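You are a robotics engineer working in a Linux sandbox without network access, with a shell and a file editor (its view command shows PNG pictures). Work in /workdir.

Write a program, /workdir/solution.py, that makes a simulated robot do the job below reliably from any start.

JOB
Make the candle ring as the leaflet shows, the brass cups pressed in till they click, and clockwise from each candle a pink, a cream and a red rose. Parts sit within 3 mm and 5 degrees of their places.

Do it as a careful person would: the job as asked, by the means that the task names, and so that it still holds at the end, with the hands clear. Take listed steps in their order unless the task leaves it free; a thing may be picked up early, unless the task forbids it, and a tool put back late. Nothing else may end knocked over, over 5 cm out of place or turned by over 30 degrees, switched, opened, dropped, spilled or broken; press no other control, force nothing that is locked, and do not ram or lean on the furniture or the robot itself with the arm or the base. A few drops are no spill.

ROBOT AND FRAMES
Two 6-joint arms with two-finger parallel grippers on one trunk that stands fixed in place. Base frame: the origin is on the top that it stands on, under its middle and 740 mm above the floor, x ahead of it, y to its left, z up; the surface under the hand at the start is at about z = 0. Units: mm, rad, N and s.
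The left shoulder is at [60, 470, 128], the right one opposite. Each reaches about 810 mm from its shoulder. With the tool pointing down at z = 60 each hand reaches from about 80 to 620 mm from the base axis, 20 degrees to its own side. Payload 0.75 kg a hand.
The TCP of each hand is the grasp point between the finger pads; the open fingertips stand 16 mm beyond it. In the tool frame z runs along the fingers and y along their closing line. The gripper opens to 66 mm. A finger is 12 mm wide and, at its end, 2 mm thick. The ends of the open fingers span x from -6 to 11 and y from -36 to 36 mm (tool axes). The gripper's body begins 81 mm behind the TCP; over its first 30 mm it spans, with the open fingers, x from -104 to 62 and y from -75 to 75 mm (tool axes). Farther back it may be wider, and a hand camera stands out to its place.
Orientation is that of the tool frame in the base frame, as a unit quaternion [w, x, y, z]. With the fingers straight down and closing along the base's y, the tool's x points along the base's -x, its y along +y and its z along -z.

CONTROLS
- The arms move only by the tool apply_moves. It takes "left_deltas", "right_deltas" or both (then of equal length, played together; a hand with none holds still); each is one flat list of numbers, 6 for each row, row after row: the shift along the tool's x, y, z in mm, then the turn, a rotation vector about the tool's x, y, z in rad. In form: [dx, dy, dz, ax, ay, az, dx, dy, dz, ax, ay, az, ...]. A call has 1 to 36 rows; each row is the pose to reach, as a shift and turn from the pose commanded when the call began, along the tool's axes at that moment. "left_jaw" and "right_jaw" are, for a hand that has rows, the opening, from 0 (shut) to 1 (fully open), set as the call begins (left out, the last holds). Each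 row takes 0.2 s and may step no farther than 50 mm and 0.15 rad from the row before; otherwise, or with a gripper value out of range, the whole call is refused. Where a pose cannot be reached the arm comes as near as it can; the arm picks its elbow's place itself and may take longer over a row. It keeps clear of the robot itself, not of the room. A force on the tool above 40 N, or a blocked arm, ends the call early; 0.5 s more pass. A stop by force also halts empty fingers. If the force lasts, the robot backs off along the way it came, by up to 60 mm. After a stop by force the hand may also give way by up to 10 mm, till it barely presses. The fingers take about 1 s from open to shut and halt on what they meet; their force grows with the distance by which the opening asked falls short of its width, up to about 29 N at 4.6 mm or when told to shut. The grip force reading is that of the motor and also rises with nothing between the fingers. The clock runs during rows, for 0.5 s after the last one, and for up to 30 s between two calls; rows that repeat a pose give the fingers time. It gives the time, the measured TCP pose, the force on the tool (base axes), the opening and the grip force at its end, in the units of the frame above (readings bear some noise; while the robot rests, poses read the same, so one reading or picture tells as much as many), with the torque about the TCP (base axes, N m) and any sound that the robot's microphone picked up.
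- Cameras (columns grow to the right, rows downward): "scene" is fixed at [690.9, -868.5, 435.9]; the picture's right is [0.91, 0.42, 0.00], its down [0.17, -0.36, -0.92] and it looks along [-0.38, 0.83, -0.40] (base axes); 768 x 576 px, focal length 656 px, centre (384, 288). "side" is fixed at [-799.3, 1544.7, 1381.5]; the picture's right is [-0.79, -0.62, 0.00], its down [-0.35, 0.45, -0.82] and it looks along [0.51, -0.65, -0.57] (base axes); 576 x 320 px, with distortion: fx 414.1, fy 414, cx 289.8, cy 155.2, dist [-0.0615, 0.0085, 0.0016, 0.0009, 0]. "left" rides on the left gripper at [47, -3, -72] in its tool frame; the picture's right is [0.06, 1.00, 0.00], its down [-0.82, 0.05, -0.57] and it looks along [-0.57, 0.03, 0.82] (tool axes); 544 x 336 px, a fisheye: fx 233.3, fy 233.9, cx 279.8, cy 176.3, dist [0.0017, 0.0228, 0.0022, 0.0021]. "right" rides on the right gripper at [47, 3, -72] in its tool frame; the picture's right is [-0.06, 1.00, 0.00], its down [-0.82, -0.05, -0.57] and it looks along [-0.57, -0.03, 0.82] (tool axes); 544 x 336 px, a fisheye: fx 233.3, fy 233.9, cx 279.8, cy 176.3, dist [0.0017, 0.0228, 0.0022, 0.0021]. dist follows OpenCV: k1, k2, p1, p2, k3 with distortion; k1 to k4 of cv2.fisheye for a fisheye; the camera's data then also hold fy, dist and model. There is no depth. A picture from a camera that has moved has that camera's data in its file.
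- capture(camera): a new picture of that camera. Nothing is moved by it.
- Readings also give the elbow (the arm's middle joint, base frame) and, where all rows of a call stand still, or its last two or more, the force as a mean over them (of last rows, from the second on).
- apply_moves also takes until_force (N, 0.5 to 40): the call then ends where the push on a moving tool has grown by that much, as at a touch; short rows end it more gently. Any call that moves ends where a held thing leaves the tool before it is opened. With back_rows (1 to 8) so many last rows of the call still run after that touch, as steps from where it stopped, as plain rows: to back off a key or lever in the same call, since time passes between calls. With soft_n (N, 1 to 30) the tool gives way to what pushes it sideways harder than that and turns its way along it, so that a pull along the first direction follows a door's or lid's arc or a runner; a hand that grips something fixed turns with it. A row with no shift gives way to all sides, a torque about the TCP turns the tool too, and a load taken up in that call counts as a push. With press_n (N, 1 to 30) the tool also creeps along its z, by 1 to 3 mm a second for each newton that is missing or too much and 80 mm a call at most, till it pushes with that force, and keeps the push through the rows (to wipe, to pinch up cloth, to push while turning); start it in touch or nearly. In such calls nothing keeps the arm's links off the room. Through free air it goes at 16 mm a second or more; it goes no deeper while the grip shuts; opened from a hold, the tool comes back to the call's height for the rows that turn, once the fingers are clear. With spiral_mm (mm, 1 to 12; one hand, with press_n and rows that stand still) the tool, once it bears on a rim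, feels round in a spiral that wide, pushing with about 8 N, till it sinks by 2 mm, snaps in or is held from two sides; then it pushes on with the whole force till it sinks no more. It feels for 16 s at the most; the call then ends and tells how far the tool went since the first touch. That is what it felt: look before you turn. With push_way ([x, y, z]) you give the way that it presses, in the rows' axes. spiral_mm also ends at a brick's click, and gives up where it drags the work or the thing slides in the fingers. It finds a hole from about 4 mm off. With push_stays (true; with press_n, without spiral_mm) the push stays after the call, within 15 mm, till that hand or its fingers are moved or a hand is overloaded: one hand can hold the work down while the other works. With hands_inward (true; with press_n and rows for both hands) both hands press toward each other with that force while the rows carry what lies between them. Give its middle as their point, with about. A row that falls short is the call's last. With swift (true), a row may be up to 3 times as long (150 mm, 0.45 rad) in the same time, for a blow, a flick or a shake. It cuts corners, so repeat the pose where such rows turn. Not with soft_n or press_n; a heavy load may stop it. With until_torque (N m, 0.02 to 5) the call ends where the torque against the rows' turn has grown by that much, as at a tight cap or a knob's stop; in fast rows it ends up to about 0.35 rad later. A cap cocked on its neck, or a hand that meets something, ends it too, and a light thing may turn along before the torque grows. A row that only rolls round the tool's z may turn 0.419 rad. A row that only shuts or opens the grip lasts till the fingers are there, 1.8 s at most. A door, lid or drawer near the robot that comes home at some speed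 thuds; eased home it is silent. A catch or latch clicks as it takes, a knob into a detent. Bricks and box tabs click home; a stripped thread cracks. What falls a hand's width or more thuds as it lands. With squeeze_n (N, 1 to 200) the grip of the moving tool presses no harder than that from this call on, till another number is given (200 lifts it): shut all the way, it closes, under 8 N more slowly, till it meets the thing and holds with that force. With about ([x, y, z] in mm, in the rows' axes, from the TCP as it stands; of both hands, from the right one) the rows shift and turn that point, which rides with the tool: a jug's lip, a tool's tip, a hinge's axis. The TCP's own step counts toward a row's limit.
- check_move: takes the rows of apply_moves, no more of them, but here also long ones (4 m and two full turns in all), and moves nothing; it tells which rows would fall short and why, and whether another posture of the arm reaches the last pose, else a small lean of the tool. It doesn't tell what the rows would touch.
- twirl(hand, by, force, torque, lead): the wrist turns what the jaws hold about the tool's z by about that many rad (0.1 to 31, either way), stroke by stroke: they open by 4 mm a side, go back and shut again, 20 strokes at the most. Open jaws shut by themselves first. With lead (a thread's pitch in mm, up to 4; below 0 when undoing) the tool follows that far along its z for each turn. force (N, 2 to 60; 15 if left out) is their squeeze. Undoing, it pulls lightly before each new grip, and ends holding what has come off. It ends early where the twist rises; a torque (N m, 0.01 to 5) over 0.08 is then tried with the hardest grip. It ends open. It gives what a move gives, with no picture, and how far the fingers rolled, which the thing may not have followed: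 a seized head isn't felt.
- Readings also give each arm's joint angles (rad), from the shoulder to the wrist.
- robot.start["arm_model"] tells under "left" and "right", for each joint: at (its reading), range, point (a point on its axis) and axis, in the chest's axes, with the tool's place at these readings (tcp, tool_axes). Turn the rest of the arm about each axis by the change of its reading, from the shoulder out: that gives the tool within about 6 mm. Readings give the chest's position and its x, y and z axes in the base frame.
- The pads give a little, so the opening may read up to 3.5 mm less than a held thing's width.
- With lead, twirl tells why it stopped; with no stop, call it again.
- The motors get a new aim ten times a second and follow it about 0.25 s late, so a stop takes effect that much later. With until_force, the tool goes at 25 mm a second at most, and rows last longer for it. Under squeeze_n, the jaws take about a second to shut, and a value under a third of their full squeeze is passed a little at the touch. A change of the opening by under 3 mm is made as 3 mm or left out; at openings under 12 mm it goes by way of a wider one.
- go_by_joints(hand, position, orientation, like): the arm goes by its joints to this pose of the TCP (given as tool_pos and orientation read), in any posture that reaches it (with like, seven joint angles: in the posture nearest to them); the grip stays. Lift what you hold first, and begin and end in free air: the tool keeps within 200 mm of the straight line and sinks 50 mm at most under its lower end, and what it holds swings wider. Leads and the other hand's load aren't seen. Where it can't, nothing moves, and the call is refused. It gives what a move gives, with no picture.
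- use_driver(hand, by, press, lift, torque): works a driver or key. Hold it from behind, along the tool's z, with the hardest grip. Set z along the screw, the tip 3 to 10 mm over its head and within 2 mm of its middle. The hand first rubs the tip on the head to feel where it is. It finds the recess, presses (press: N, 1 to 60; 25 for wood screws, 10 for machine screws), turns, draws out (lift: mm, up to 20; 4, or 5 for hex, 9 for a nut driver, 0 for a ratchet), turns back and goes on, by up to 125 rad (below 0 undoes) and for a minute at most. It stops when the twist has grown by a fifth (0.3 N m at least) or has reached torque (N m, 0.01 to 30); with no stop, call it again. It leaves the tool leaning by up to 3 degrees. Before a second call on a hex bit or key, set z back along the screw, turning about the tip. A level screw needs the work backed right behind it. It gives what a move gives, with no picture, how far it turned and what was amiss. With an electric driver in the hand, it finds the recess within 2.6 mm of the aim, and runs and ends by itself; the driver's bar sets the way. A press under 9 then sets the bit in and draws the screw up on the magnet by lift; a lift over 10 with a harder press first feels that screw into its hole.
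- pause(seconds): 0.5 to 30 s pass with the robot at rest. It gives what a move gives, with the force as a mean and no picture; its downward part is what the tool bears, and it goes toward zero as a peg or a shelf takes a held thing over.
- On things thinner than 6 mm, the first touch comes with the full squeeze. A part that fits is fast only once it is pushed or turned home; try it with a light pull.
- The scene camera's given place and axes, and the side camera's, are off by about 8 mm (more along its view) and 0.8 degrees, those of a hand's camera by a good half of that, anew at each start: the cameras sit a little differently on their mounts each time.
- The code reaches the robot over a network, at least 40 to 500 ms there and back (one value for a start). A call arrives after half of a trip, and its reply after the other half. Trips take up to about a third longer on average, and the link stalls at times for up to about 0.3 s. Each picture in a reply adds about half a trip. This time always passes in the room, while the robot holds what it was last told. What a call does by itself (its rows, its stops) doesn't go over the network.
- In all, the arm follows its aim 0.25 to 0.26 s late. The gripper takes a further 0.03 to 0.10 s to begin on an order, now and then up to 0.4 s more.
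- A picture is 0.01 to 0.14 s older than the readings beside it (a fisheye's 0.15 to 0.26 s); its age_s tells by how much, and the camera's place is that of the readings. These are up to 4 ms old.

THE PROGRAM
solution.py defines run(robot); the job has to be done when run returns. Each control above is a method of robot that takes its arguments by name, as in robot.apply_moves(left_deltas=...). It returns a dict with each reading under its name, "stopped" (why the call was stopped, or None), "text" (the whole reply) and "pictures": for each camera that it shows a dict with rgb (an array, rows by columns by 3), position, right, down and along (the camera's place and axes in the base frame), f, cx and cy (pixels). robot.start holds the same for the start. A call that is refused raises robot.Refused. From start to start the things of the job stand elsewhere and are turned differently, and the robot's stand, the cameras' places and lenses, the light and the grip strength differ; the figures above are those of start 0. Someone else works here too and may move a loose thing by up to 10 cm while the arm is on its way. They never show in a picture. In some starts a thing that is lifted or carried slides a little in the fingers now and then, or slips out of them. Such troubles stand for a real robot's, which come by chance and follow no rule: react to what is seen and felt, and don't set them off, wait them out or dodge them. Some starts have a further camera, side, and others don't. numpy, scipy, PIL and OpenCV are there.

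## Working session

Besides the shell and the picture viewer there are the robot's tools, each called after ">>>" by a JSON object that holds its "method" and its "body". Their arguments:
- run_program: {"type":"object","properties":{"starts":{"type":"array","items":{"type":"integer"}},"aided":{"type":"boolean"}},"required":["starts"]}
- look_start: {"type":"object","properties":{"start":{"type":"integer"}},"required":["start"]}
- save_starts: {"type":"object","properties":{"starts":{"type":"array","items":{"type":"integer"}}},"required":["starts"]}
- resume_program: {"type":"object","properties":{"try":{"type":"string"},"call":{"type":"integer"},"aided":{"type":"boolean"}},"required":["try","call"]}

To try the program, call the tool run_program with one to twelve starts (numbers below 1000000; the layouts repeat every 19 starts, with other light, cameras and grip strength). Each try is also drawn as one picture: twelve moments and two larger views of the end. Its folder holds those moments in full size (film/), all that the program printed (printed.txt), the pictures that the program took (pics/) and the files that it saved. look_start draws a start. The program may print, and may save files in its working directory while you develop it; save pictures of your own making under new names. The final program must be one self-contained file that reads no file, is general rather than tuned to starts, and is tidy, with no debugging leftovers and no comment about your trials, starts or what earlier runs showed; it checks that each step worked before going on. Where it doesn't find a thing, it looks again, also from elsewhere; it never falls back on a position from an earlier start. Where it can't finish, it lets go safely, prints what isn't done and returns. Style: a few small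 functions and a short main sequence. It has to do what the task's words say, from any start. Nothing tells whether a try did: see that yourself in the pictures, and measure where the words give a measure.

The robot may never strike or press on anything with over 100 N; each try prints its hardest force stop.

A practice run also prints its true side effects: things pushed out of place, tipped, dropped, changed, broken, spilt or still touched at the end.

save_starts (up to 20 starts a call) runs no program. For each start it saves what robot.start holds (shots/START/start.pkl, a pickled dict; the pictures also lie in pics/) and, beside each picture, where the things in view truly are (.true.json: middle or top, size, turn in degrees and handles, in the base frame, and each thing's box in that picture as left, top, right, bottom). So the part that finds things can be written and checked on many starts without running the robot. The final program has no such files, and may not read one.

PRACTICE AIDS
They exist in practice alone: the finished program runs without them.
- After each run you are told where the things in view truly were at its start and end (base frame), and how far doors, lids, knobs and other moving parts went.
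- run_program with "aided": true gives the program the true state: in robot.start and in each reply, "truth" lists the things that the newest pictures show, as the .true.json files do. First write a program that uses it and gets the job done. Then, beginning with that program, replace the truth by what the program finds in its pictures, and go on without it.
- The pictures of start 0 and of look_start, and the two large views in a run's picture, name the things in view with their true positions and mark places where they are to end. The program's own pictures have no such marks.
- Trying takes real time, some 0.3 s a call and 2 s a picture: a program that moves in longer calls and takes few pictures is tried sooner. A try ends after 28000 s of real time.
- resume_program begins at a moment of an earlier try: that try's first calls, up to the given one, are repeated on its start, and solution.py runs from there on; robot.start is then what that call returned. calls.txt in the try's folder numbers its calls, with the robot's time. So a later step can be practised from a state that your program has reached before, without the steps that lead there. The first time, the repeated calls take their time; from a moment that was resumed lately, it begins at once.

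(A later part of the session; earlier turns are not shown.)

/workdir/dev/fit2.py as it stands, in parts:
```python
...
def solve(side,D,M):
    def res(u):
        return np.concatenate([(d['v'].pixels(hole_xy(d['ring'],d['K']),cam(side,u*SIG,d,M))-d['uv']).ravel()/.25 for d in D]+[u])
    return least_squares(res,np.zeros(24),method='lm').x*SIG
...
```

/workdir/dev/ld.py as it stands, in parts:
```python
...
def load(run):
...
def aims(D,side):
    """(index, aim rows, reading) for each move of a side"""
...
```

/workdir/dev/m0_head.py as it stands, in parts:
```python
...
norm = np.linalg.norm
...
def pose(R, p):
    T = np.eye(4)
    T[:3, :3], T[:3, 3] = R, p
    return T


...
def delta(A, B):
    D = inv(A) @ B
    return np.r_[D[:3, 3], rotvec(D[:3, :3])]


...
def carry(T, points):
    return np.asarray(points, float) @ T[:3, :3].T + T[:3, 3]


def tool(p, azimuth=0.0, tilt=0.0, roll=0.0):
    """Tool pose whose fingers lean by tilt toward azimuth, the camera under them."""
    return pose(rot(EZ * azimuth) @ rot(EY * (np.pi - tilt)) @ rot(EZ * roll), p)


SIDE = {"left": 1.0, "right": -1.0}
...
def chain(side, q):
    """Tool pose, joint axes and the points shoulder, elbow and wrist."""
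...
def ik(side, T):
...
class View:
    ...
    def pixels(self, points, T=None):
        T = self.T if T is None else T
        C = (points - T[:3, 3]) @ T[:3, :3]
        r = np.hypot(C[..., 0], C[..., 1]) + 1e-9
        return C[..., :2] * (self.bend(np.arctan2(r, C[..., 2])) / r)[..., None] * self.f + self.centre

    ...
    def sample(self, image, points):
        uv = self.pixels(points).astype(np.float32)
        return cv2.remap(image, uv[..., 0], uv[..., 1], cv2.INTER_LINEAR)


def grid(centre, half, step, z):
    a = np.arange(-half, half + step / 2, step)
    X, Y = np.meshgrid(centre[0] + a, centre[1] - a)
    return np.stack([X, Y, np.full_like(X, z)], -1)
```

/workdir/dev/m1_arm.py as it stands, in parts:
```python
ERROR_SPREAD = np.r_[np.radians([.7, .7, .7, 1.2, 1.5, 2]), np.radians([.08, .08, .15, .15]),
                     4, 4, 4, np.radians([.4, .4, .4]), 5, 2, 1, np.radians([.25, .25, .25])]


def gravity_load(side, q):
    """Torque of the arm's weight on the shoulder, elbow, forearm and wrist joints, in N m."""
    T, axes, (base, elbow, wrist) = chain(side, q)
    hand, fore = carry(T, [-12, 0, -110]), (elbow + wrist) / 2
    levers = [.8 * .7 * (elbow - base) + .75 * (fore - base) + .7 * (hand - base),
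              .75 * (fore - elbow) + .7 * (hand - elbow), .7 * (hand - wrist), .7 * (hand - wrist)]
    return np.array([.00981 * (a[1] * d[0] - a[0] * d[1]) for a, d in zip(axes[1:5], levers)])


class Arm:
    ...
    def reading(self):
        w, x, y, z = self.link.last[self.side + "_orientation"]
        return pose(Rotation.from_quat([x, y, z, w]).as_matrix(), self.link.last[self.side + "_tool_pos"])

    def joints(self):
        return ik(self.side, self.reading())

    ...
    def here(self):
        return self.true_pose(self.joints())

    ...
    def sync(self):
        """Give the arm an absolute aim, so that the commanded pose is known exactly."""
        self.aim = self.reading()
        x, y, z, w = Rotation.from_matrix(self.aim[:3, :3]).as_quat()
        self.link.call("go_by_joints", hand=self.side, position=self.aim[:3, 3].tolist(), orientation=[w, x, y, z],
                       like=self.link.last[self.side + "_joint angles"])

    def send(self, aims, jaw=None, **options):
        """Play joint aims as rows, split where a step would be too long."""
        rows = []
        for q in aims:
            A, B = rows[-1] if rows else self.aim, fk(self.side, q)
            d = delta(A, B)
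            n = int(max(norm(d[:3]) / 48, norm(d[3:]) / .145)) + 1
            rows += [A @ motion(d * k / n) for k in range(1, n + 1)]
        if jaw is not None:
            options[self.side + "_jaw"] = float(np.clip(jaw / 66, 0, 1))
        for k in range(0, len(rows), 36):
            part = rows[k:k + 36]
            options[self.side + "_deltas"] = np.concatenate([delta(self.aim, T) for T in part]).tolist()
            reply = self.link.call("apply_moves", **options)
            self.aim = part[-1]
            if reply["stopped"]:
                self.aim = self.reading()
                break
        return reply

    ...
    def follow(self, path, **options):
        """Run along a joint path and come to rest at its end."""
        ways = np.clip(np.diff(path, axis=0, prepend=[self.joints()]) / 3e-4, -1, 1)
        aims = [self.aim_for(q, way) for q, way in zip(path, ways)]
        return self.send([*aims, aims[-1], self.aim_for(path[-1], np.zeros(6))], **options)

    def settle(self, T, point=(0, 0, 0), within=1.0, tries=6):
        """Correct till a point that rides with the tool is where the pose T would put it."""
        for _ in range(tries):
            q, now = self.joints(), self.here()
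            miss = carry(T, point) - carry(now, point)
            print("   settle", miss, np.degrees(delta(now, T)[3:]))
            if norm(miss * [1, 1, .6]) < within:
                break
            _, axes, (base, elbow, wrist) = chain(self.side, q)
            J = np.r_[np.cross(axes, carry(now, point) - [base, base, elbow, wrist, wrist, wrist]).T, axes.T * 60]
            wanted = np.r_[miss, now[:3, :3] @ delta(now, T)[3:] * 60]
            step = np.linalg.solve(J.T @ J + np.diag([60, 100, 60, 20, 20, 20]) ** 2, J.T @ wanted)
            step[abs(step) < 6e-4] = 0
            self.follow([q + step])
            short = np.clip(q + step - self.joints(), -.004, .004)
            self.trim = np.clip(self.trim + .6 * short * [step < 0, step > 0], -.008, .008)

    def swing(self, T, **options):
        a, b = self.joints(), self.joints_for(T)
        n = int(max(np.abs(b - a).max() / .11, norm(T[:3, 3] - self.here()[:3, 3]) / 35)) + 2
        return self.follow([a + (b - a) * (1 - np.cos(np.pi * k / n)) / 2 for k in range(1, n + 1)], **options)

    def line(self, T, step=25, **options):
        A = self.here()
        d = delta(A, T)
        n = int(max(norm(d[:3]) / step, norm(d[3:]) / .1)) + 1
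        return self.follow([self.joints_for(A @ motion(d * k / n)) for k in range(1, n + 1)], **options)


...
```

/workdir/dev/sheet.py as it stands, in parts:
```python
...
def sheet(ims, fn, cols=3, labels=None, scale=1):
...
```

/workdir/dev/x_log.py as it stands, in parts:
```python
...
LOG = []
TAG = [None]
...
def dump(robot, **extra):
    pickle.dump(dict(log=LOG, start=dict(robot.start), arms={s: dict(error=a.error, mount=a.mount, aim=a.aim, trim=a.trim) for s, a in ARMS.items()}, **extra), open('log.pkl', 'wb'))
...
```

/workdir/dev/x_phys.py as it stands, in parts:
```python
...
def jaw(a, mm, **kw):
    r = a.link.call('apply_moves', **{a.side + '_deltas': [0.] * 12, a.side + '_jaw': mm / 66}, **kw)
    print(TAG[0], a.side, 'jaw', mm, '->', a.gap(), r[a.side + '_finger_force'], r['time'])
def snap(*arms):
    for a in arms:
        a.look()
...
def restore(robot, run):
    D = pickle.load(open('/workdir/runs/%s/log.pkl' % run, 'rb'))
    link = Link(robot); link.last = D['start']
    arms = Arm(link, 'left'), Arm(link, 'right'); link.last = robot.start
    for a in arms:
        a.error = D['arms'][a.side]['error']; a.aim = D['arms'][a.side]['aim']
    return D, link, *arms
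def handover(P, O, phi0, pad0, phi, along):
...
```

```bash
cd /workdir; cat dev/m2_ring.py dev/x_log.py dev/x_phys.py dev/e5.py dev/ld.py dev/sheet.py
```

```text
HOLE_CIRCLE, RING_TOP = 95.0, 36.0
SURVEY = [(340, 460, 220, -1.9, -.3), (320, 410, 280, -2.7, -.5), (230, 480, 250, -1.7, -.6), (300, 160, 260, -2.2, .3),
          (170, 50, 250, -1.9, -.2), (320, 40, 190, -1.2, .1), (400, 0, 200, -1.0, .45), (250, 110, 260, -1.2, .1),
          (330, 120, 230, -.7, -.1), (190, 90, 220, -.5, -.4), (200, 70, 220, .7, -.3), (390, 420, 300, .8, -.1)]


def hole_at(ring, k):
    """Hole k of a ring (x, y, turn), counted clockwise from a cup's hole."""
    a = ring[2] - np.asarray(k) * np.pi / 6
    return np.stack([ring[0] + HOLE_CIRCLE * np.cos(a), ring[1] + HOLE_CIRCLE * np.sin(a), RING_TOP + 0 * a], -1)


def ramp(x, low, high):
    return np.clip((x - low) / (high - low), 0, 1)


def mossness(rgb):
    r, g, b = np.moveaxis(rgb.astype(np.float32), -1, 0)
    return ramp((g - b) / (g + b + 12), .2, .4) * ramp((g - r) / (g + r + 12), 0, .05)


def annulus(inner, outer):
    n = int(outer) + 1
    d = np.hypot(*np.mgrid[-n:n + 1, -n:n + 1])
    kernel = ((d >= inner) & (d <= outer)).astype(np.float32)
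    return kernel / kernel.sum()


def spots_in_moss(view, centre, half):
    points = grid(centre, half, 1.0, RING_TOP)
    moss = view.sample(mossness(view.rgb), points)
    score = cv2.filter2D(moss, -1, annulus(10, 14)) - cv2.filter2D(moss, -1, annulus(0, 7))
    return points[(score > .6) & (score == ndimage.maximum_filter(score, 15))]


def rim_centre(view, p):
    """Middle of the hole's rim near p, or None."""
    green = view.rgb[..., 1].astype(np.float32) - view.rgb[..., 2]
    a = np.arange(40) * np.pi / 20
    spokes, radii = np.c_[np.cos(a), np.sin(a), 0 * a], np.arange(4.5, 11.3, .1)
    terms = np.c_[spokes[:, :2], np.ones(40), np.cos(2 * a), np.sin(2 * a)]
    for _ in range(3):
        S = view.sample(green, p + spokes[:, None] * radii[None, :, None])
        low, ends = np.median(S[:, :10]), S[:, -14:].mean(1)
        contrast = np.median(ends) - low
        seen = ends > low + .45 * contrast
        if contrast < 10 or seen.sum() < 20:
            return None
        edge = radii[0] + .1 * (1 - ramp(S, low + .25 * contrast, low + .75 * contrast)).sum(1)
        weight = seen * 1.0
        for _ in range(4):
            fit = np.linalg.lstsq(terms * weight[:, None], edge * weight, rcond=None)[0]
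            miss = edge - terms @ fit
            weight = seen / np.sqrt(1 + (miss / .3) ** 2)
        p = p + [fit[0], fit[1], 0]
    return p if (seen & (abs(miss) < .6)).sum() >= 32 and 6.5 < fit[2] < 9.5 else None


def sight_empty_ring(view):
    """Rough ring pose and the hole middles that one picture shows."""
    holes = [rim_centre(view, p) for p in spots_in_moss(view, (350, 0), 300)]
    holes = np.array([p for p in holes if p is not None])
    if len(holes) < 5:
        return None
    fit = least_squares(lambda c: norm(holes[:, :2] - c, axis=1) - HOLE_CIRCLE, holes[:, :2].mean(0), loss="cauchy", f_scale=3)
    holes = holes[abs(fit.fun) < 9]
    rim = holes[:, None] + np.array([[6, 0, 0], [0, 6, 0], [-6, 0, 0], [0, -6, 0]])
    dark = view.sample(view.rgb, rim)[..., 0].mean(1) < 1.1 * view.sample(view.rgb, 2 * rim - holes[:, None])[..., 0].mean(1)
    if len(holes) < 5 or not dark.any():
        return None
    angles = np.arctan2(*(holes[:, :2] - fit.x).T[::-1])
    return np.r_[fit.x, np.angle(np.exp(3j * angles[dark]).sum()) / 3], holes


def calibrate(views):
    """Fit both arms' errors and the ring's pose to the holes seen; returns the ring's pose."""
    sights = [(view, *found) for view in views if (found := sight_empty_ring(view))]
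    ring = np.median([rough for _, rough, _ in sights], axis=0)
    ring[2] = np.angle(sum(np.exp(3j * rough[2]) for _, rough, _ in sights)) / 3
    marks = []
    for view, rough, holes in sights:
        rough[2] += np.round((ring[2] - rough[2]) * 1.5 / np.pi) * np.pi / 1.5
        numbers = norm(holes[:, None] - hole_at(rough, np.arange(12)), axis=2).argmin(1)
        marks.append((view, numbers, view.pixels(holes)))
    arms, n = list({view.arm.side: view.arm for view in views}.values()), len(ERROR_SPREAD)

    def misses(x):
        for arm, scaled in zip(arms, x[3:].reshape(-1, n)):
            arm.error = scaled * ERROR_SPREAD
        for view, _, _ in marks:
            view.arm.locate(view, view.arm.error)
        off = np.concatenate([(view.pixels(hole_at(ring + x[:3] * [1, 1, .01], k)) - uv).ravel() for view, k, uv in marks])
        return np.r_[off / .25 / (1 + off ** 2) ** .25, x[3:]]

    x = least_squares(misses, np.zeros(3 + n * len(arms)), method="lm").x
    print("calibration", len(marks), np.sqrt(np.mean(misses(x)[:-len(x) + 3] ** 2)) * .25)
    for view in views:
        view.arm.locate(view, view.arm.error)
    return ring + x[:3] * [1, 1, .01]


def park(arm):
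    arm.swing(tool([300, 440 * SIDE[arm.side], 270]))


def survey(arm):
    views, s = [], SIDE[arm.side]
    for x, y, z, azimuth, tilt in SURVEY:
        arm.swing(tool([x, y * s, z], azimuth * s, tilt))
        views.append(arm.look())
    park(arm)
    return views


import pickle, time as _t
LOG = []
TAG = [None]
_call = Link.call
def _logged(self, name, **kw):
    t = _t.time()
    r = _call(self, name, **kw)
    LOG.append(dict(name=name, args=kw, reply=dict(r), tag=TAG[0], wall=_t.time() - t))
    if r.get('stopped'): print('STOP', len(LOG), TAG[0], r['stopped'])
    s = [l for l in r['text'].split('\n') if 'sound' in l or 'heard' in l]
    if s: print('SOUND', len(LOG), s)
    return r
Link.call = _logged
_look = Arm.look
def _logged_look(self):
    v = _look(self)
    LOG[-1]['gap'] = v.gap
    return v
Arm.look = _logged_look
_init = Arm.__init__
ARMS = {}
def _logged_init(self, link, side):
    _init(self, link, side); ARMS[side] = self
Arm.__init__ = _logged_init
def dump(robot, **extra):
    pickle.dump(dict(log=LOG, start=dict(robot.start), arms={s: dict(error=a.error, mount=a.mount, aim=a.aim, trim=a.trim) for s, a in ARMS.items()}, **extra), open('log.pkl', 'wb'))
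np.set_printoptions(precision=2, suppress=True, linewidth=170)
PAD = np.array([2.5, 0, 4.0])
def grasp(F, phi, back=0, pad=PAD):
    R = rot(EY * phi) @ rot(EZ * np.pi) if phi < 0 else rot(-EY * phi)
    return F @ pose(R, [0, 0, 0]) @ pose(np.eye(3), -pad - [0, 0, back])
def vise(F, s, along, back=0, lean=.35):
    z = np.array([0, s * np.cos(lean), -np.sin(lean)]); x = np.array([0, s * np.sin(lean), np.cos(lean)])
    return F @ pose(np.c_[x, np.cross(z, x), z], [0, 0, along]) @ pose(np.eye(3), -PAD - [0, 0, back + 3])
def jaw(a, mm, **kw):
    r = a.link.call('apply_moves', **{a.side + '_deltas': [0.] * 12, a.side + '_jaw': mm / 66}, **kw)
    print(TAG[0], a.side, 'jaw', mm, '->', a.gap(), r[a.side + '_finger_force'], r['time'])
def snap(*arms):
    for a in arms:
        a.look()
def lying(p, az):
    return tool(p, az, np.pi / 2) @ pose(rot(EZ * np.pi), [0, 0, 0])
def upright(p, az):
    return tool(p, az) @ pose(rot(EZ * np.pi), [0, 0, 0])
def restore(robot, run):
    D = pickle.load(open('/workdir/runs/%s/log.pkl' % run, 'rb'))
    link = Link(robot); link.last = D['start']
    arms = Arm(link, 'left'), Arm(link, 'right'); link.last = robot.start
    for a in arms:
        a.error = D['arms'][a.side]['error']; a.aim = D['arms'][a.side]['aim']
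    return D, link, *arms
def handover(P, O, phi0, pad0, phi, along):
    s = SIDE[P.side]
    F = tool([250, 0, 200], -2.3 * s, 1.6, -2.7 * s)
    P.swing(grasp(F, phi0, 0, pad0)); P.settle(grasp(F, phi0, 0, pad0), within=2)
    O.swing(vise(F, s, along, 60), jaw=30); snap(P, O)
    O.line(vise(F, s, along)); O.settle(vise(F, s, along), within=1.5); snap(O)
    jaw(O, 0, squeeze_n=15); snap(O)
    jaw(P, 66); snap(O)
    P.line(grasp(F, phi0, 55)); P.swing(grasp(F, phi, 55)); snap(P)
    P.line(grasp(F, phi)); P.settle(grasp(F, phi), within=1.5); snap(P, O)
    jaw(P, 0, squeeze_n=10); jaw(O, 66)
    O.line(vise(F, s, along, 45)); snap(P, O)
    O.link.call('capture', camera='scene')
    park(O)
def run(robot):
    link = Link(robot)
    left, right = Arm(link, 'left'), Arm(link, 'right')
    ring = None
    try:
        for a in (left, right):
            park(a); a.sync()
        TAG[0] = 'survey'
        views = survey(left) + survey(right)
        ring = calibrate(views); print(ring)
        off = np.r_[ring[:2] - [355, -5], 0]
        TAG[0] = 'cup'
        G = lambda b: tool(np.array([180, -353.5, 21 + b]), np.radians(-27)) @ pose(np.eye(3), [-2.5, 0, 0])
        right.swing(G(130)); snap(right); right.line(G(60)); snap(right); right.line(G(0)); right.settle(G(0), within=1.5); snap(right)
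        jaw(right, 0, squeeze_n=20); right.line(G(150)); snap(right)
        handover(right, left, -np.pi / 2, np.array([2.5, 0, 8]), .5, 27)
    finally:
        dump(robot, ring=ring)
import pickle, sys, glob, os
sys.path.insert(0,'/workdir/dev')
from sheet import sheet
from plot import plots
for f in sorted(glob.glob('/workdir/dev/m[0-9]_*.py')): exec(compile(open(f).read(),f,'exec'))
np.set_printoptions(precision=2, suppress=True, linewidth=170)
class FakeLink:
    def __init__(s,last): s.last=last
def load(run):
    D=pickle.load(open(f'/workdir/runs/{run}/log.pkl','rb'))
    link=FakeLink(D['start']); arms={}
    for s in SIDE:
        arms[s]=a=Arm(link,s); a.error=D['arms'][s]['error']
    D['arm']=arms; V={}
    for i,e in enumerate(D['log']):
        if e['name']=='capture' and e['args']['camera'] in SIDE:
            a=arms[e['args']['camera']]; link.call=lambda *x,**k: e['reply']
            v=a.look(); v.gap=e.get('gap',66); v.i=i; v.tag=e['tag']; V[i]=v
        elif e['name']!='capture' and 'time' in e['reply']: link.last=e['reply']
    D['V']=V
    return D
def aims(D,side):
    """(index, aim rows, reading) for each move of a side"""
    a=D['arm'][side]; a.link.last=D['start']; aim=a.reading(); out=[]
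    for i,e in enumerate(D['log']):
        if e['name']=='go_by_joints' and e['args']['hand']==side:
            w,x,y,z=e['args']['orientation']; aim=pose(Rotation.from_quat([x,y,z,w]).as_matrix(),e['args']['position'])
        if e['name']=='apply_moves' and side+'_deltas' in e['args']:
            rows=[aim@motion(d) for d in np.reshape(e['args'][side+'_deltas'],(-1,6))]
            a.link.last=e['reply']; out.append((i,rows,a.reading())); aim=rows[-1]
            if e['reply']['stopped']: aim=a.reading()
    return out
import sys, pickle, cv2, numpy as np
def sheet(ims, fn, cols=3, labels=None, scale=1):
    out=[]
    h=max(i.shape[0] for i in ims); w=max(i.shape[1] for i in ims)
    for k,im in enumerate(ims):
        if im.ndim==2: im=np.dstack([im]*3)
        o=np.zeros((h,w,3),np.uint8); o[:im.shape[0],:im.shape[1]]=im[:,:,::-1]
        if scale!=1: o=cv2.resize(o,None,fx=scale,fy=scale,interpolation=cv2.INTER_CUBIC if scale>1 else cv2.INTER_AREA)
        if labels is not None: cv2.putText(o,str(labels[k]),(4,16),0,.5,(0,0,0),3); cv2.putText(o,str(labels[k]),(4,16),0,.5,(0,255,255),1)
        out.append(o)
    while len(out)%cols: out.append(out[0]*0)
    cv2.imwrite(fn,np.vstack([np.hstack(out[i:i+cols]) for i in range(0,len(out),cols)]))
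def pics(run):
    L=pickle.load(open(f'/workdir/runs/{run}/log.pkl','rb'))
    return L,[(i,e,c,p) for i,e in enumerate(L) if e['name']=='capture' for c,p in e['reply']['pictures'].items()]
```

View /workdir/start0/pics/000_scene.png

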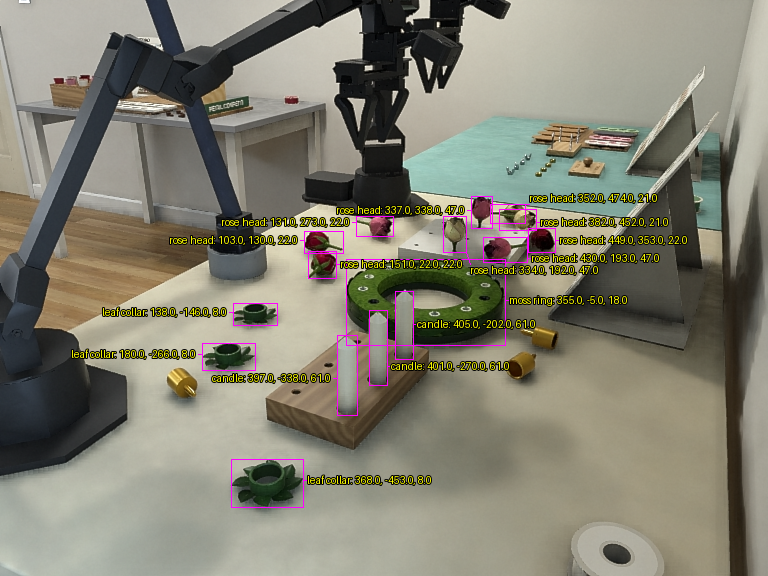

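```bash
cd /workdir/dev; cat > t.py <<'E'
from ld import *
D=load('006_start0')
for s in SIDE:
    print(s)
    for i,rows,rd in aims(D,s):
        e=D['log'][i]
        qa=ik(s,rows[-1]); q=ik(s,rd); qj=np.delete(e['reply'][s+'_joint angles'],2)
        print(i,e['tag'],len(rows),((q-qa)*1000).round(0),((qj-q)*1000).round(0), 'OOR' if 'out of reach' in e['reply']['text'] else '')
print(D['log'][-3]['reply']['text'])
print({k:v for k,v in D['log'][60]['reply'].items() if k not in('pictures','text')})
E
python t.py
```

```text
left
0 None 10 [-11.   1.   1.  15.   0.  -7.] [-1.  0. -0. -0.  0. -1.] 
4 survey 26 [-2. 12.  6.  2.  1. -5.] [-1. -0.  0.  2.  1. -2.] 
6 survey 12 [-1.  5.  9.  3.  2.  5.] [ 1.  0. -0. -2.  1.  1.] 
8 survey 14 [ 2.  3.  7.  1. -4.  1.] [ 1.  1.  1. -0.  1.  2.] 
10 survey 14 [ 2. 17.  9. -5.  0.  2.] [-1.  1. -1.  0. -1. -0.] 
12 survey 11 [-1. 26. -2.  2.  5. -3.] [ 0. -0.  2. -1.  0. -1.] 
14 survey 10 [-1. 23.  9.  2. -0. -4.] [ 1.  2. -4. -1.  5. -1.] 
16 survey 7 [ 1. 30. -0.  0.  7. -0.] [-1. -0.  0.  2.  1. -1.] 
18 survey 9 [ 1. 22.  0. -4.  3.  3.] [-1.  0. -1.  1.  1. -3.] 
20 survey 8 [ 1. 24.  7. -1. -0. -0.] [ 0.  0. -1. -0.  2.  1.] 
22 survey 8 [-2. 18. 12. -1. -6. -0.] [-1.  1. -1.  2.  0. -0.] 
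24 survey 18 [-2. 17.  8. -1. -3. -3.] [-0.  0.  1.  2.  0. -2.] 
26 survey 18 [-2. 16.  5. -0.  1. -2.] [-0.  0. -1.  0.  1.  0.] 
28 survey 11 [-5.  7.  8.  4. -1. -2.] [ 1.  1. -1. -2.  1.  2.] 
76 cup 20 [-1. 24.  1. -8.  5.  2.] [ 0. -2.  2.  2. -0. -1.] 
79 cup 5 [-15.  19.   5.  -8.   3.  -0.] [ 0. -0. -0. -3.  1.  0.] 
80 cup 3 [-14.  18.   6. -11.  -1.   1.] [-1.  0. -1. -1.  2.  0.] 
81 cup 3 [-14.  20.   4.  -9.   2.  -4.] [-1. -1.  0. -2. -1.  1.] 
82 cup 3 [-13.  18.   6.  -8.  -1.  -2.] [-2.  1. -0.  1.  1.  0.] 
83 cup 3 [-11.  23.   5.  -9.   3.   5.] [ 1.  0. -0. -1. -0. -2.] 
84 cup 3 [-10.  20.   7.  -9.  -1.   3.] [-0.  0. -1. -0.  1. -0.] 
85 cup 3 [-10.  20.   6.  -9.  -0.   3.] [-0.  0. -0. -0.  1. -0.] 
87 cup 2 [-1. 21.  6. -5.  1. -2.] [-0. -0. -0. -2.  0.  1.] 
104 cup 2 [ 1. 13.  4. -4. -1.  5.] [-2.  0. -0. -0.  1. -2.] 
105 cup 4 [ 1. 19.  3. -2. -1. -2.] [ 0. -0.  1.  0.  0. -2.] 
109 cup 20 [-4.  6.  8.  1. -5. -2.] [ 0.  0. -1. -0.  0. -2.] 
right
2 None 19 [-24.   1.   5.  19.  -3. -23.] [-1.  1. -0.  2.  1. -2.] 
29 survey 26 [ 2. 14.  5.  0.  2. -1.] [ 1.  1.  1. -1. -0.  0.] 
31 survey 12 [-6. 14.  5.  6. -1. -2.] [-1.  2. -2.  0.  1. -1.] 
33 survey 14 [ 2.  7.  4.  4. -3. -3.] [-0. -1.  0. -0.  0. -0.] 
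35 survey 14 [ 1. 18.  0. -4.  5.  5.] [-0. -1.  1. -0. -2. -2.] 
37 survey 11 [-1. 18. 14. -0. -4. -2.] [-0.  1. -0. -1.  1. -2.] 
39 survey 10 [-3. 28.  5.  1.  2. -2.] [ 1.  0. -2.  0.  1. -1.] 
41 survey 7 [-2. 25.  5.  2.  4. -2.] [-1. -0. -0. -0.  1. -2.] 
43 survey 9 [ 0. 15. 14. -2. -5. -2.] [-1.  0.  1. -0.  1. -2.] 
45 survey 8 [-2. 24.  9.  0. -2. -1.] [-0.  1.  1.  0.  0.  1.] 
47 survey 8 [-1. 21.  5. -3. -3. -5.] [-0.  1. -0.  0.  2. -2.] 
49 survey 18 [-1. 24.  7. -2. -1.  2.] [-1.  0.  1.  1.  0. -3.] 
51 survey 18 [-0. 15. 13. -1. -3. -3.] [-0. -1.  0.  1.  0. -0.] 
53 survey 11 [ 4. 15.  6. -2. -3.  4.] [-1.  1. -0.  0.  0. -1.] 
54 cup 13 [-9. 11.  2.  2.  1. -7.] [ 1. -1. -1. -0.  1.  1.] 
56 cup 5 [-3.  5.  3. -1. -0. -2.] [-0.  3.  1.  0. -1. -2.] 
58 cup 5 [   0. -125.  -84.   -1.  215.    2.] [ 0. -0. -0.  1.  2. -3.] OOR
59 cup 3 [  -0.  -48. -114.   -2.  212.    3.] [ 1.  1. -1.  1. -0. -2.] OOR
60 cup 3 [  -1.  -48. -111.   -2.  210.    2.] [ 1.  0. -1.  1.  2. -1.] OOR
61 cup 3 [   2.  -47. -111.   -4.  211.    5.] [-0. -1. -1.  2.  3. -4.] OOR
62 cup 3 [   1.  -48. -110.   -3.  210.    4.] [-1.  2. -0.  2.  1. -4.] OOR
63 cup 3 [   1.  -48. -109.   -2.  210.    2.] [-1.  2. -1.  2.  1. -3.] OOR
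64 cup 3 [  -2.  -45. -111.    0.  213.   -2.] [ 1. -1.  2. -1. -1.  1.] OOR
66 cup 2 [   1.  -44. -109.   -1.  212.    1.] [-1.  0.  1.  1. -0. -0.] 
67 cup 8 [  -2.   89. -148.    5.  133.    0.] [-1. -0.  1.  2. -1. -3.] 
69 cup 34 [ -29.  106. -175.   56.  148.  -67.] [ 1. -0. -1. -2.  1.  0.] 
70 cup 3 [ -26.   92. -189.   40.  154.  -47.] [ 1.  1. -1.  0.  1. -0.] 
71 cup 3 [ -26.  110. -222.   37.  169.  -50.] [-0. -1.  2.  0. -2.  0.] 
72 cup 3 [ -27.  137. -271.   30.  194.  -51.] [ 0.  1. -0. -1. -0.  1.] 
73 cup 3 [ -27.  193. -380.   25.  249.  -52.] [-1. -1.  2. -2. -1. -2.] 
74 cup 3 [ -23.  122. -269.   18.  115.  -45.] [-1.  1. -5. -1.  4. -1.] OOR
75 cup 3 [ -20.   44. -108.   18.    6.  -26.] [ -1.   7. -11.  -0.   6.  -2.] OOR
89 cup 2 [ -19.   54. -127.   13.   42.  -26.] [  0.  16. -31.  -3.  17.  -4.] 
91 cup 8 [-24.  -6.  25.  19. -67. -26.] [ 1. -1.  1. -0. -0. -1.] 
92 cup 32 [-11.  58. -28.  44.  22. -51.] [ 0. -0.  0. -1.  1. -3.] 
94 cup 5 [ -5.  55. -29.  47.  20. -46.] [-1.  0.  2.  2.  2. -2.] 
95 cup 3 [-10.  36. -34.  36.  21. -41.] [ 1.  1.  1.  1. -1. -1.] 
96 cup 3 [-10.  31. -35.  39.  24. -47.] [-0.  1.  0.  0.  2. -2.] 
97 cup 3 [ -8.  32. -32.  36.  20. -49.] [-0.  1. -0. -0. -0. -1.] 
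98 cup 3 [ -9.  33. -34.  35.  23. -46.] [-1.  1. -3.  1.  2.  1.] 
99 cup 3 [-10.  34. -36.  36.  25. -43.] [ 0.  0. -1.  1.  0. -3.] 
100 cup 3 [ -7.  35. -36.  37.  20. -44.] [-1.  1.  1.  1.  2. -2.] 
103 cup 2 [ -9.  38. -44.  37.  24. -41.] [-0. -1.  2.  2.  2. -3.] 
taken
{'stopped': None, 'time': 122.0, 'left_tool_pos': [299.7, 440.0, 270.8], 'left_orientation': [0.002, -0.002, 1.0, -0.003], 'left_ft_force': [-0.1, -0.7, -0.2], 'left_moment': [0.0, -0.01, -0.01], 'left_finger_gap': 66.0, 'left_finger_force': 0.0, 'left_joint angles': [0.12, -0.382, 0.0, 1.813, 0.005, 1.707, 0.122], 'left_elbow': [4.1, 477.0, 429.0], 'right_tool_pos': [182.6, -351.6, 63.6], 'right_orientation': [0.002, 0.226, 0.974, 0.008], 'right_ft_force': [0.7, 0.0, 5.1], 'right_moment': [-0.12, 0.18, 0.01], 'right_finger_gap': 66.0, 'right_finger_force': 0.0, 'right_joint angles': [0.763, -0.487, 0.0, 2.611, 0.007, 1.004, 1.213], 'right_elbow': [-3.0, -530.0, 420.9], 'right hand out of reach, approached as far as the arm can': "row 1 (row 1: the arm would meet the robot's body; short by 5.0 mm and 0.017 rad)", "right joints allow a turn about the tool's z of": [1.745, -2.443], 'chest position': [-0.0, 0.1, 128.3], 'chest axes': [[1.0, 0.0, 0.0], [0.0, 1.0, 0.0], [0.0, 0.0, 1.0]]}
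```

```bash
cd /workdir/dev; sed -n 52,60p ../runs/006_start0/calls.txt; cat > t.py <<'E'
from ld import *
D=load('006_start0'); V=D['V']
ims=[];lab=[]
for c in [(543,-140),(558,-50),(180,-353.5)]:
    P=grid(c,45,.33,13)
    sc=sorted([(norm(v.T[:3,3]-[*c,13]),i) for i,v in V.items() if 20<v.pixels(np.array([*c,13.]))[0]<520 and 10<v.pixels(np.array([*c,13.]))[1]<140])
    for d,i in sc[:4]:
        im=V[i].sample(V[i].rgb,P).copy(); cv2.drawMarker(im,(136,136),(255,0,0),0,20,1); ims.append(im); lab.append(f'{i} {d:.0f}')
    while len(ims)%4: ims.append(ims[-1]*0); lab.append('')
sheet(ims,'../v/a.png',4,lab)
E
python t.py
```

```text
52 106.4 s apply_moves
53 107.0 s capture
54 110.2 s apply_moves
55 116.1 s apply_moves
56 116.4 s capture
57 118.4 s apply_moves
58 118.8 s capture
59 120.0 s apply_moves
60 121.0 s apply_moves
```

View /workdir/v/a.png

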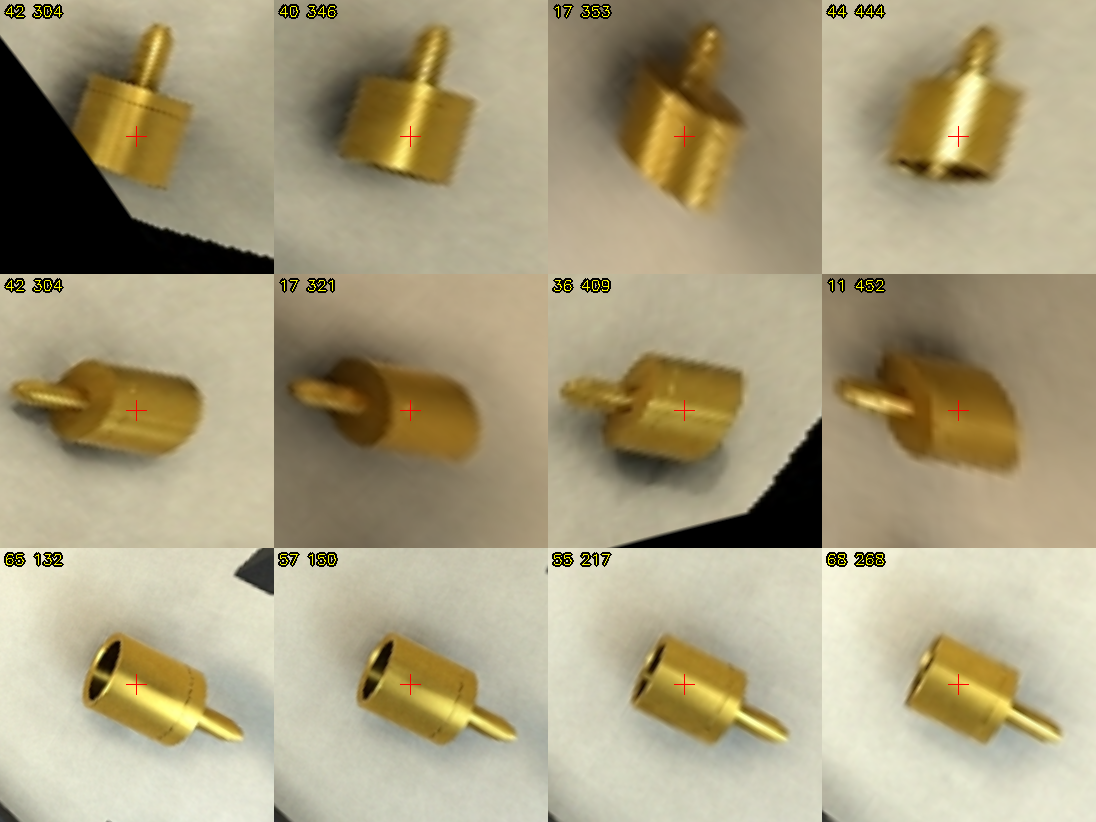

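```bash
cd /workdir/dev; python - <<'E'
s=open('m1_arm.py').read()
a=s.index('    def settle'); b=s.index('    def swing')
s=s[:a]+'''    def settle(self, T, point=(0, 0, 0), within=1.0, upright=.4, tries=6):
        """Correct till a point that rides with the tool is where the pose T would put it."""
        weights = np.array([1, 1, upright, 35, 35, 35])
        for _ in range(tries):
            q, now = self.joints(), self.here()
            miss = np.r_[carry(T, point) - carry(now, point), now[:3, :3] @ delta(now, T)[3:]] * weights
            print("   settle", miss / weights * [1, 1, 1, 57, 57, 57])
            if norm(miss) < within:
                break
            _, axes, (base, elbow, wrist) = chain(self.side, q)
            J = np.c_[np.cross(axes, carry(now, point) - [base, base, elbow, wrist, wrist, wrist]), axes].T * weights[:, None]
            steps = [np.linalg.solve((J * used).T @ (J * used) + 64 * np.eye(6), (J * used).T @ miss) for used in JOINT_SETS]
            step = min(steps, key=lambda s: norm(miss - J @ s) ** 2 + norm(J * (s != 0) * .0015) ** 2)
            if not step.any():
                break
            self.follow([q + step])
            short = np.clip(q + step - self.joints(), -.004, .004)
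            self.trim = np.clip(self.trim + .6 * short * [step < 0, step > 0], -.008, .008)

'''+s[b:]
s=s.replace('''            if reply["stopped"]:
                self.aim = self.reading()
                break
''','''            if reply["stopped"] or "out of reach" in reply["text"]:
                self.sync()
                break
''')
s=s.replace('''def gravity_load''','''JOINT_SETS = np.array(list(np.ndindex(*[2] * 6)))


def gravity_load''').replace("25, .25])]\n\n\nJOINT_SETS","25, .25])]\nJOINT_SETS")
open('m1_arm.py','w').write(s)
s=open('x_log.py').read()
s=s.replace("""    s = [l""","""    if 'out of reach' in r['text']: print('OOR', len(LOG), TAG[0], [l for l in r['text'].split('\\n') if 'out of reach' in l][0][:200])
    s = [l""")
open('x_log.py','w').write(s)
s=open('x_phys.py').read()
s=s.replace("a.aim = D['arms'][a.side]['aim']","a.sync()")
s=s.replace("[0.] * 12, a.side + '_jaw'","[0.] * 6, a.side + '_jaw'")
open('x_phys.py','w').write(s)
E
cat > e6.py <<'E'
def run(robot):
    D, link, left, right = restore(robot, '006_start0')
    ring = D['ring']
    try:
        TAG[0] = 'cup'
        G = lambda b: tool(np.array([543, -137, 21 + b]), np.radians(77 + 180)) @ pose(np.eye(3), [-2.5, 0, 0])
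        right.swing(G(130)); snap(right); right.line(G(60)); snap(right); right.line(G(0)); right.settle(G(0), within=1.5); snap(right)
        jaw(right, 0, squeeze_n=20); right.line(G(150)); snap(right)
        handover(right, left, np.pi / 2, np.array([2.5, 0, 8]), .5, 25)
    finally:
        dump(robot, ring=ring)
E
cat m0_head.py m1_arm.py m2_ring.py x_log.py x_phys.py e6.py > ../solution.py
```

```text
(no output)
```

>>> {"method": "resume_program", "body": {"try": "006_start0", "call": 54}}

```text
start 0: the program ran to its end; ended at 171 s after 35 calls; force stops 0; side effects: ring cup is still touched; picture: runs/007_start0/film.png
truly, at the start (base frame, mm): moss ring middle [355.0, -5.0, 18.0], turned -90.0 degrees; leaf collar middle [138.0, -146.0, 8.0], turned -147.0 degrees; candle middle [405.0, -202.0, 61.0], turned -93.0 degrees; leaf collar middle [180.0, -266.0, 8.0], turned 177.0 degrees; candle middle [401.0, -270.0, 61.0], turned -93.0 degrees; leaf collar middle [368.0, -453.0, 8.0], turned 136.0 degrees; candle middle [397.0, -338.0, 61.0], turned -93.0 degrees; rose head middle [151.0, 22.0, 22.0], turned -173.0 degrees; rose head middle [382.0, 452.0, 21.0], turned 74.0 degrees; rose head middle [430.0, 193.0, 47.0], turned -39.0 degrees; rose head middle [103.0, 130.0, 22.0], turned -104.0 degrees; rose head middle [352.0, 474.0, 21.0], turned -66.0 degrees; rose head middle [337.0, 338.0, 47.0], turned -95.0 degrees; rose head middle [449.0, 353.0, 22.0], turned 35.0 degrees; rose head middle [334.0, 192.0, 47.0], turned 47.0 degrees; rose head middle [131.0, 273.0, 22.0], turned 78.0 degrees
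truly, at the end (base frame, mm): moss ring middle [355.0, -5.0, 18.0], turned -90.0 degrees; leaf collar middle [138.0, -146.0, 8.0], turned -147.0 degrees; candle middle [405.0, -202.0, 61.0], turned -93.0 degrees; leaf collar middle [180.0, -266.0, 8.0], turned 177.0 degrees; candle middle [401.0, -270.0, 61.0], turned -93.0 degrees; leaf collar middle [368.0, -453.0, 8.0], turned 136.0 degrees; candle middle [397.0, -338.0, 61.0], turned -93.0 degrees; rose head middle [151.0, 22.0, 22.0], turned -173.0 degrees; rose head middle [382.0, 452.0, 21.0], turned 74.0 degrees; rose head middle [430.0, 193.0, 47.0], turned -39.0 degrees; rose head middle [103.0, 130.0, 22.0], turned -104.0 degrees; rose head middle [352.0, 474.0, 21.0], turned -66.0 degrees; rose head middle [337.0, 338.0, 47.0], turned -95.0 degrees; rose head middle [449.0, 353.0, 22.0], turned 35.0 degrees; rose head middle [334.0, 192.0, 47.0], turned 47.0 degrees; rose head middle [131.0, 273.0, 22.0], turned 78.0 degrees
   settle [ 0.31  0.16  3.18  0.17 -0.48 -0.16]
cup right jaw 0 -> 26.0 19.0 125.6
   settle [-0.12 -0.74  2.74  0.2  -0.28 -0.05]
   settle [ 1.68 -2.59  0.08 -0.39 -0.11 -0.16]
   settle [ 0.9  -1.08  0.5  -0.24 -0.15 -0.14]
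cup left jaw 0 -> 6.8 22.8 144.3
cup right jaw 66 -> 66.0 0.0 146.7
   settle [ 0.98 -0.06 -0.28  0.37 -0.06 -0.09]
cup right jaw 0 -> 26.3 8.3 160.9
cup left jaw 66 -> 65.7 0.0 162.7
```

```bash
cd /workdir/dev; cat > sh.py <<'E'
from ld import *
run=sys.argv[1]
D=pickle.load(open(f'/workdir/runs/{run}/log.pkl','rb'))
a,b=(int(sys.argv[2]),int(sys.argv[3])) if len(sys.argv)>3 else (0,99999)
cols=int(sys.argv[4]) if len(sys.argv)>4 else 3
ims=[];lab=[]
for i,e in enumerate(D['log']):
    if e['name']=='capture' and a<=i<=b:
        c=e['args']['camera']; im=e['reply']['pictures'][c]['rgb']
        if c not in SIDE: im=cv2.resize(im,(544,408))[30:366]
        ims.append(im); lab.append(f"{i} {c} {e['tag']}")
print(len(ims))
sheet(ims,'/workdir/v/a.png',cols,lab,scale=min(1,3/cols))
E
python sh.py 007_start0
```

```text
15
```

View /workdir/v/a.png

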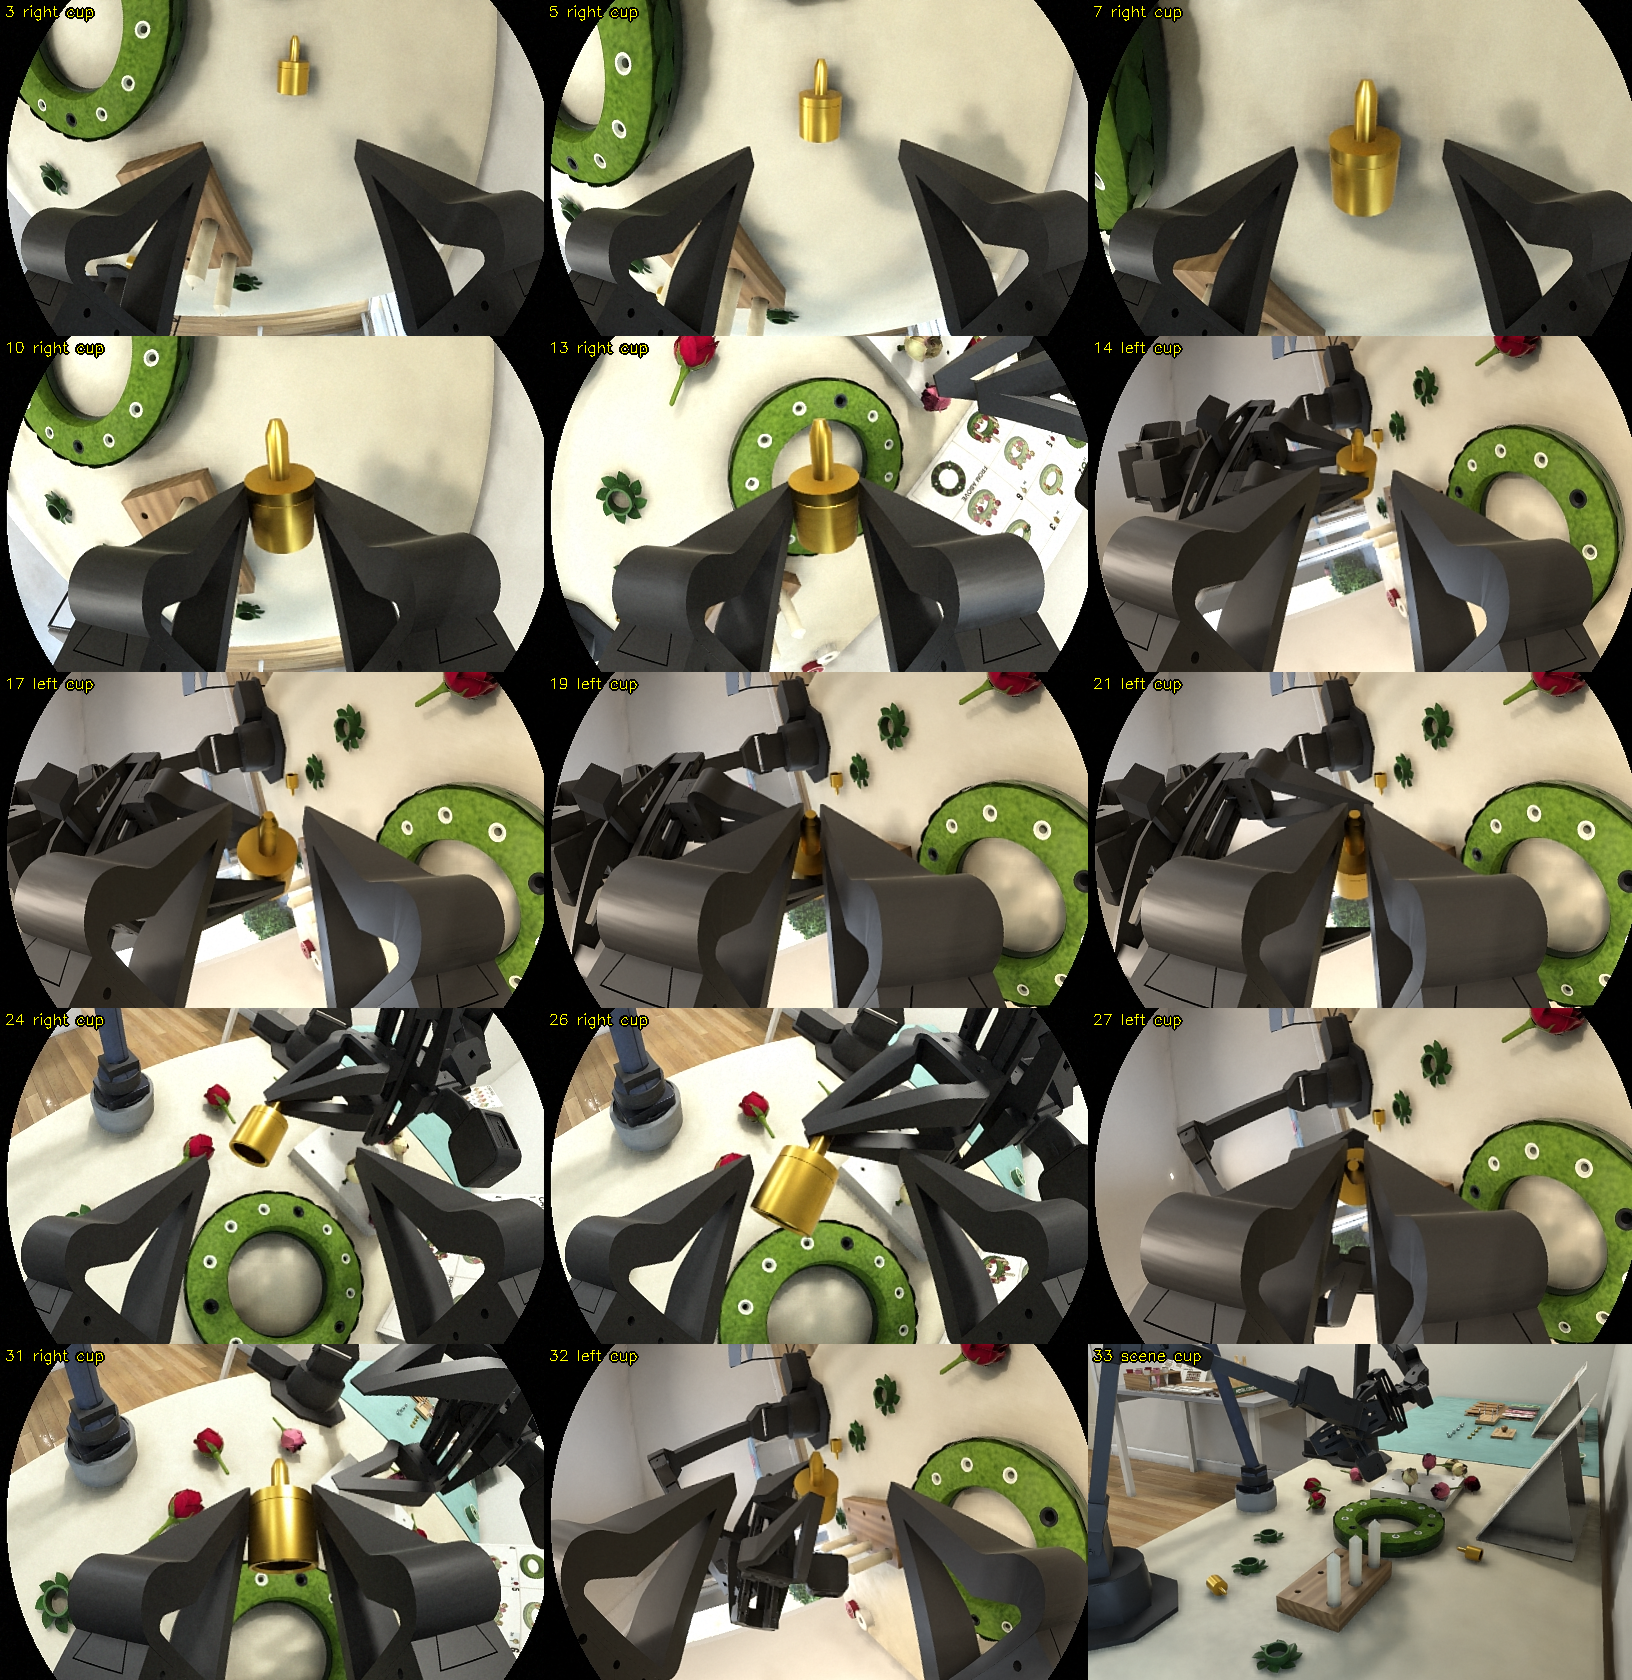

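```bash
cd /workdir/dev; cat > t.py <<'E'
from ld import *
import glob
D=load('006_start0'); 
def load2(run):
    D=pickle.load(open(f'/workdir/runs/{run}/log.pkl','rb')); return D
D=load('007_start0'); V=D['V']
ims=[];lab=[]
for i in (7,10,13,26,31,32,14,17):
    v=V[i]; im=v.rgb[60:240,190:370]
    r,g,b=np.moveaxis(im.astype(np.float32),-1,0)
    y=(np.minimum(r,g*1.15)-b)/(np.minimum(r,g*1.15)+b+20)
    ims+= [im,(np.clip(y,0,1)*255).astype(np.uint8)]; lab+=[i,'']
sheet(ims,'../v/a.png',4,lab,scale=2)
E
python t.py
```

```text
Traceback (most recent call last):
  File "/workdir/dev/t.py", line 6, in <module>
    D=load('007_start0'); V=D['V']
  File "/workdir/dev/ld.py", line 13, in load
    arms[s]=a=Arm(link,s); a.error=D['arms'][s]['error']
              ~~~^^^^^^^^
  File "/workdir/dev/m1_arm.py", line 25, in __init__
    self.mount = inv(self.aim) @ View(link.last["pictures"][side]).read
                                      ~~~~~~~~~~~~~~~~~~~~~^^^^^^
KeyError: 'left'
```

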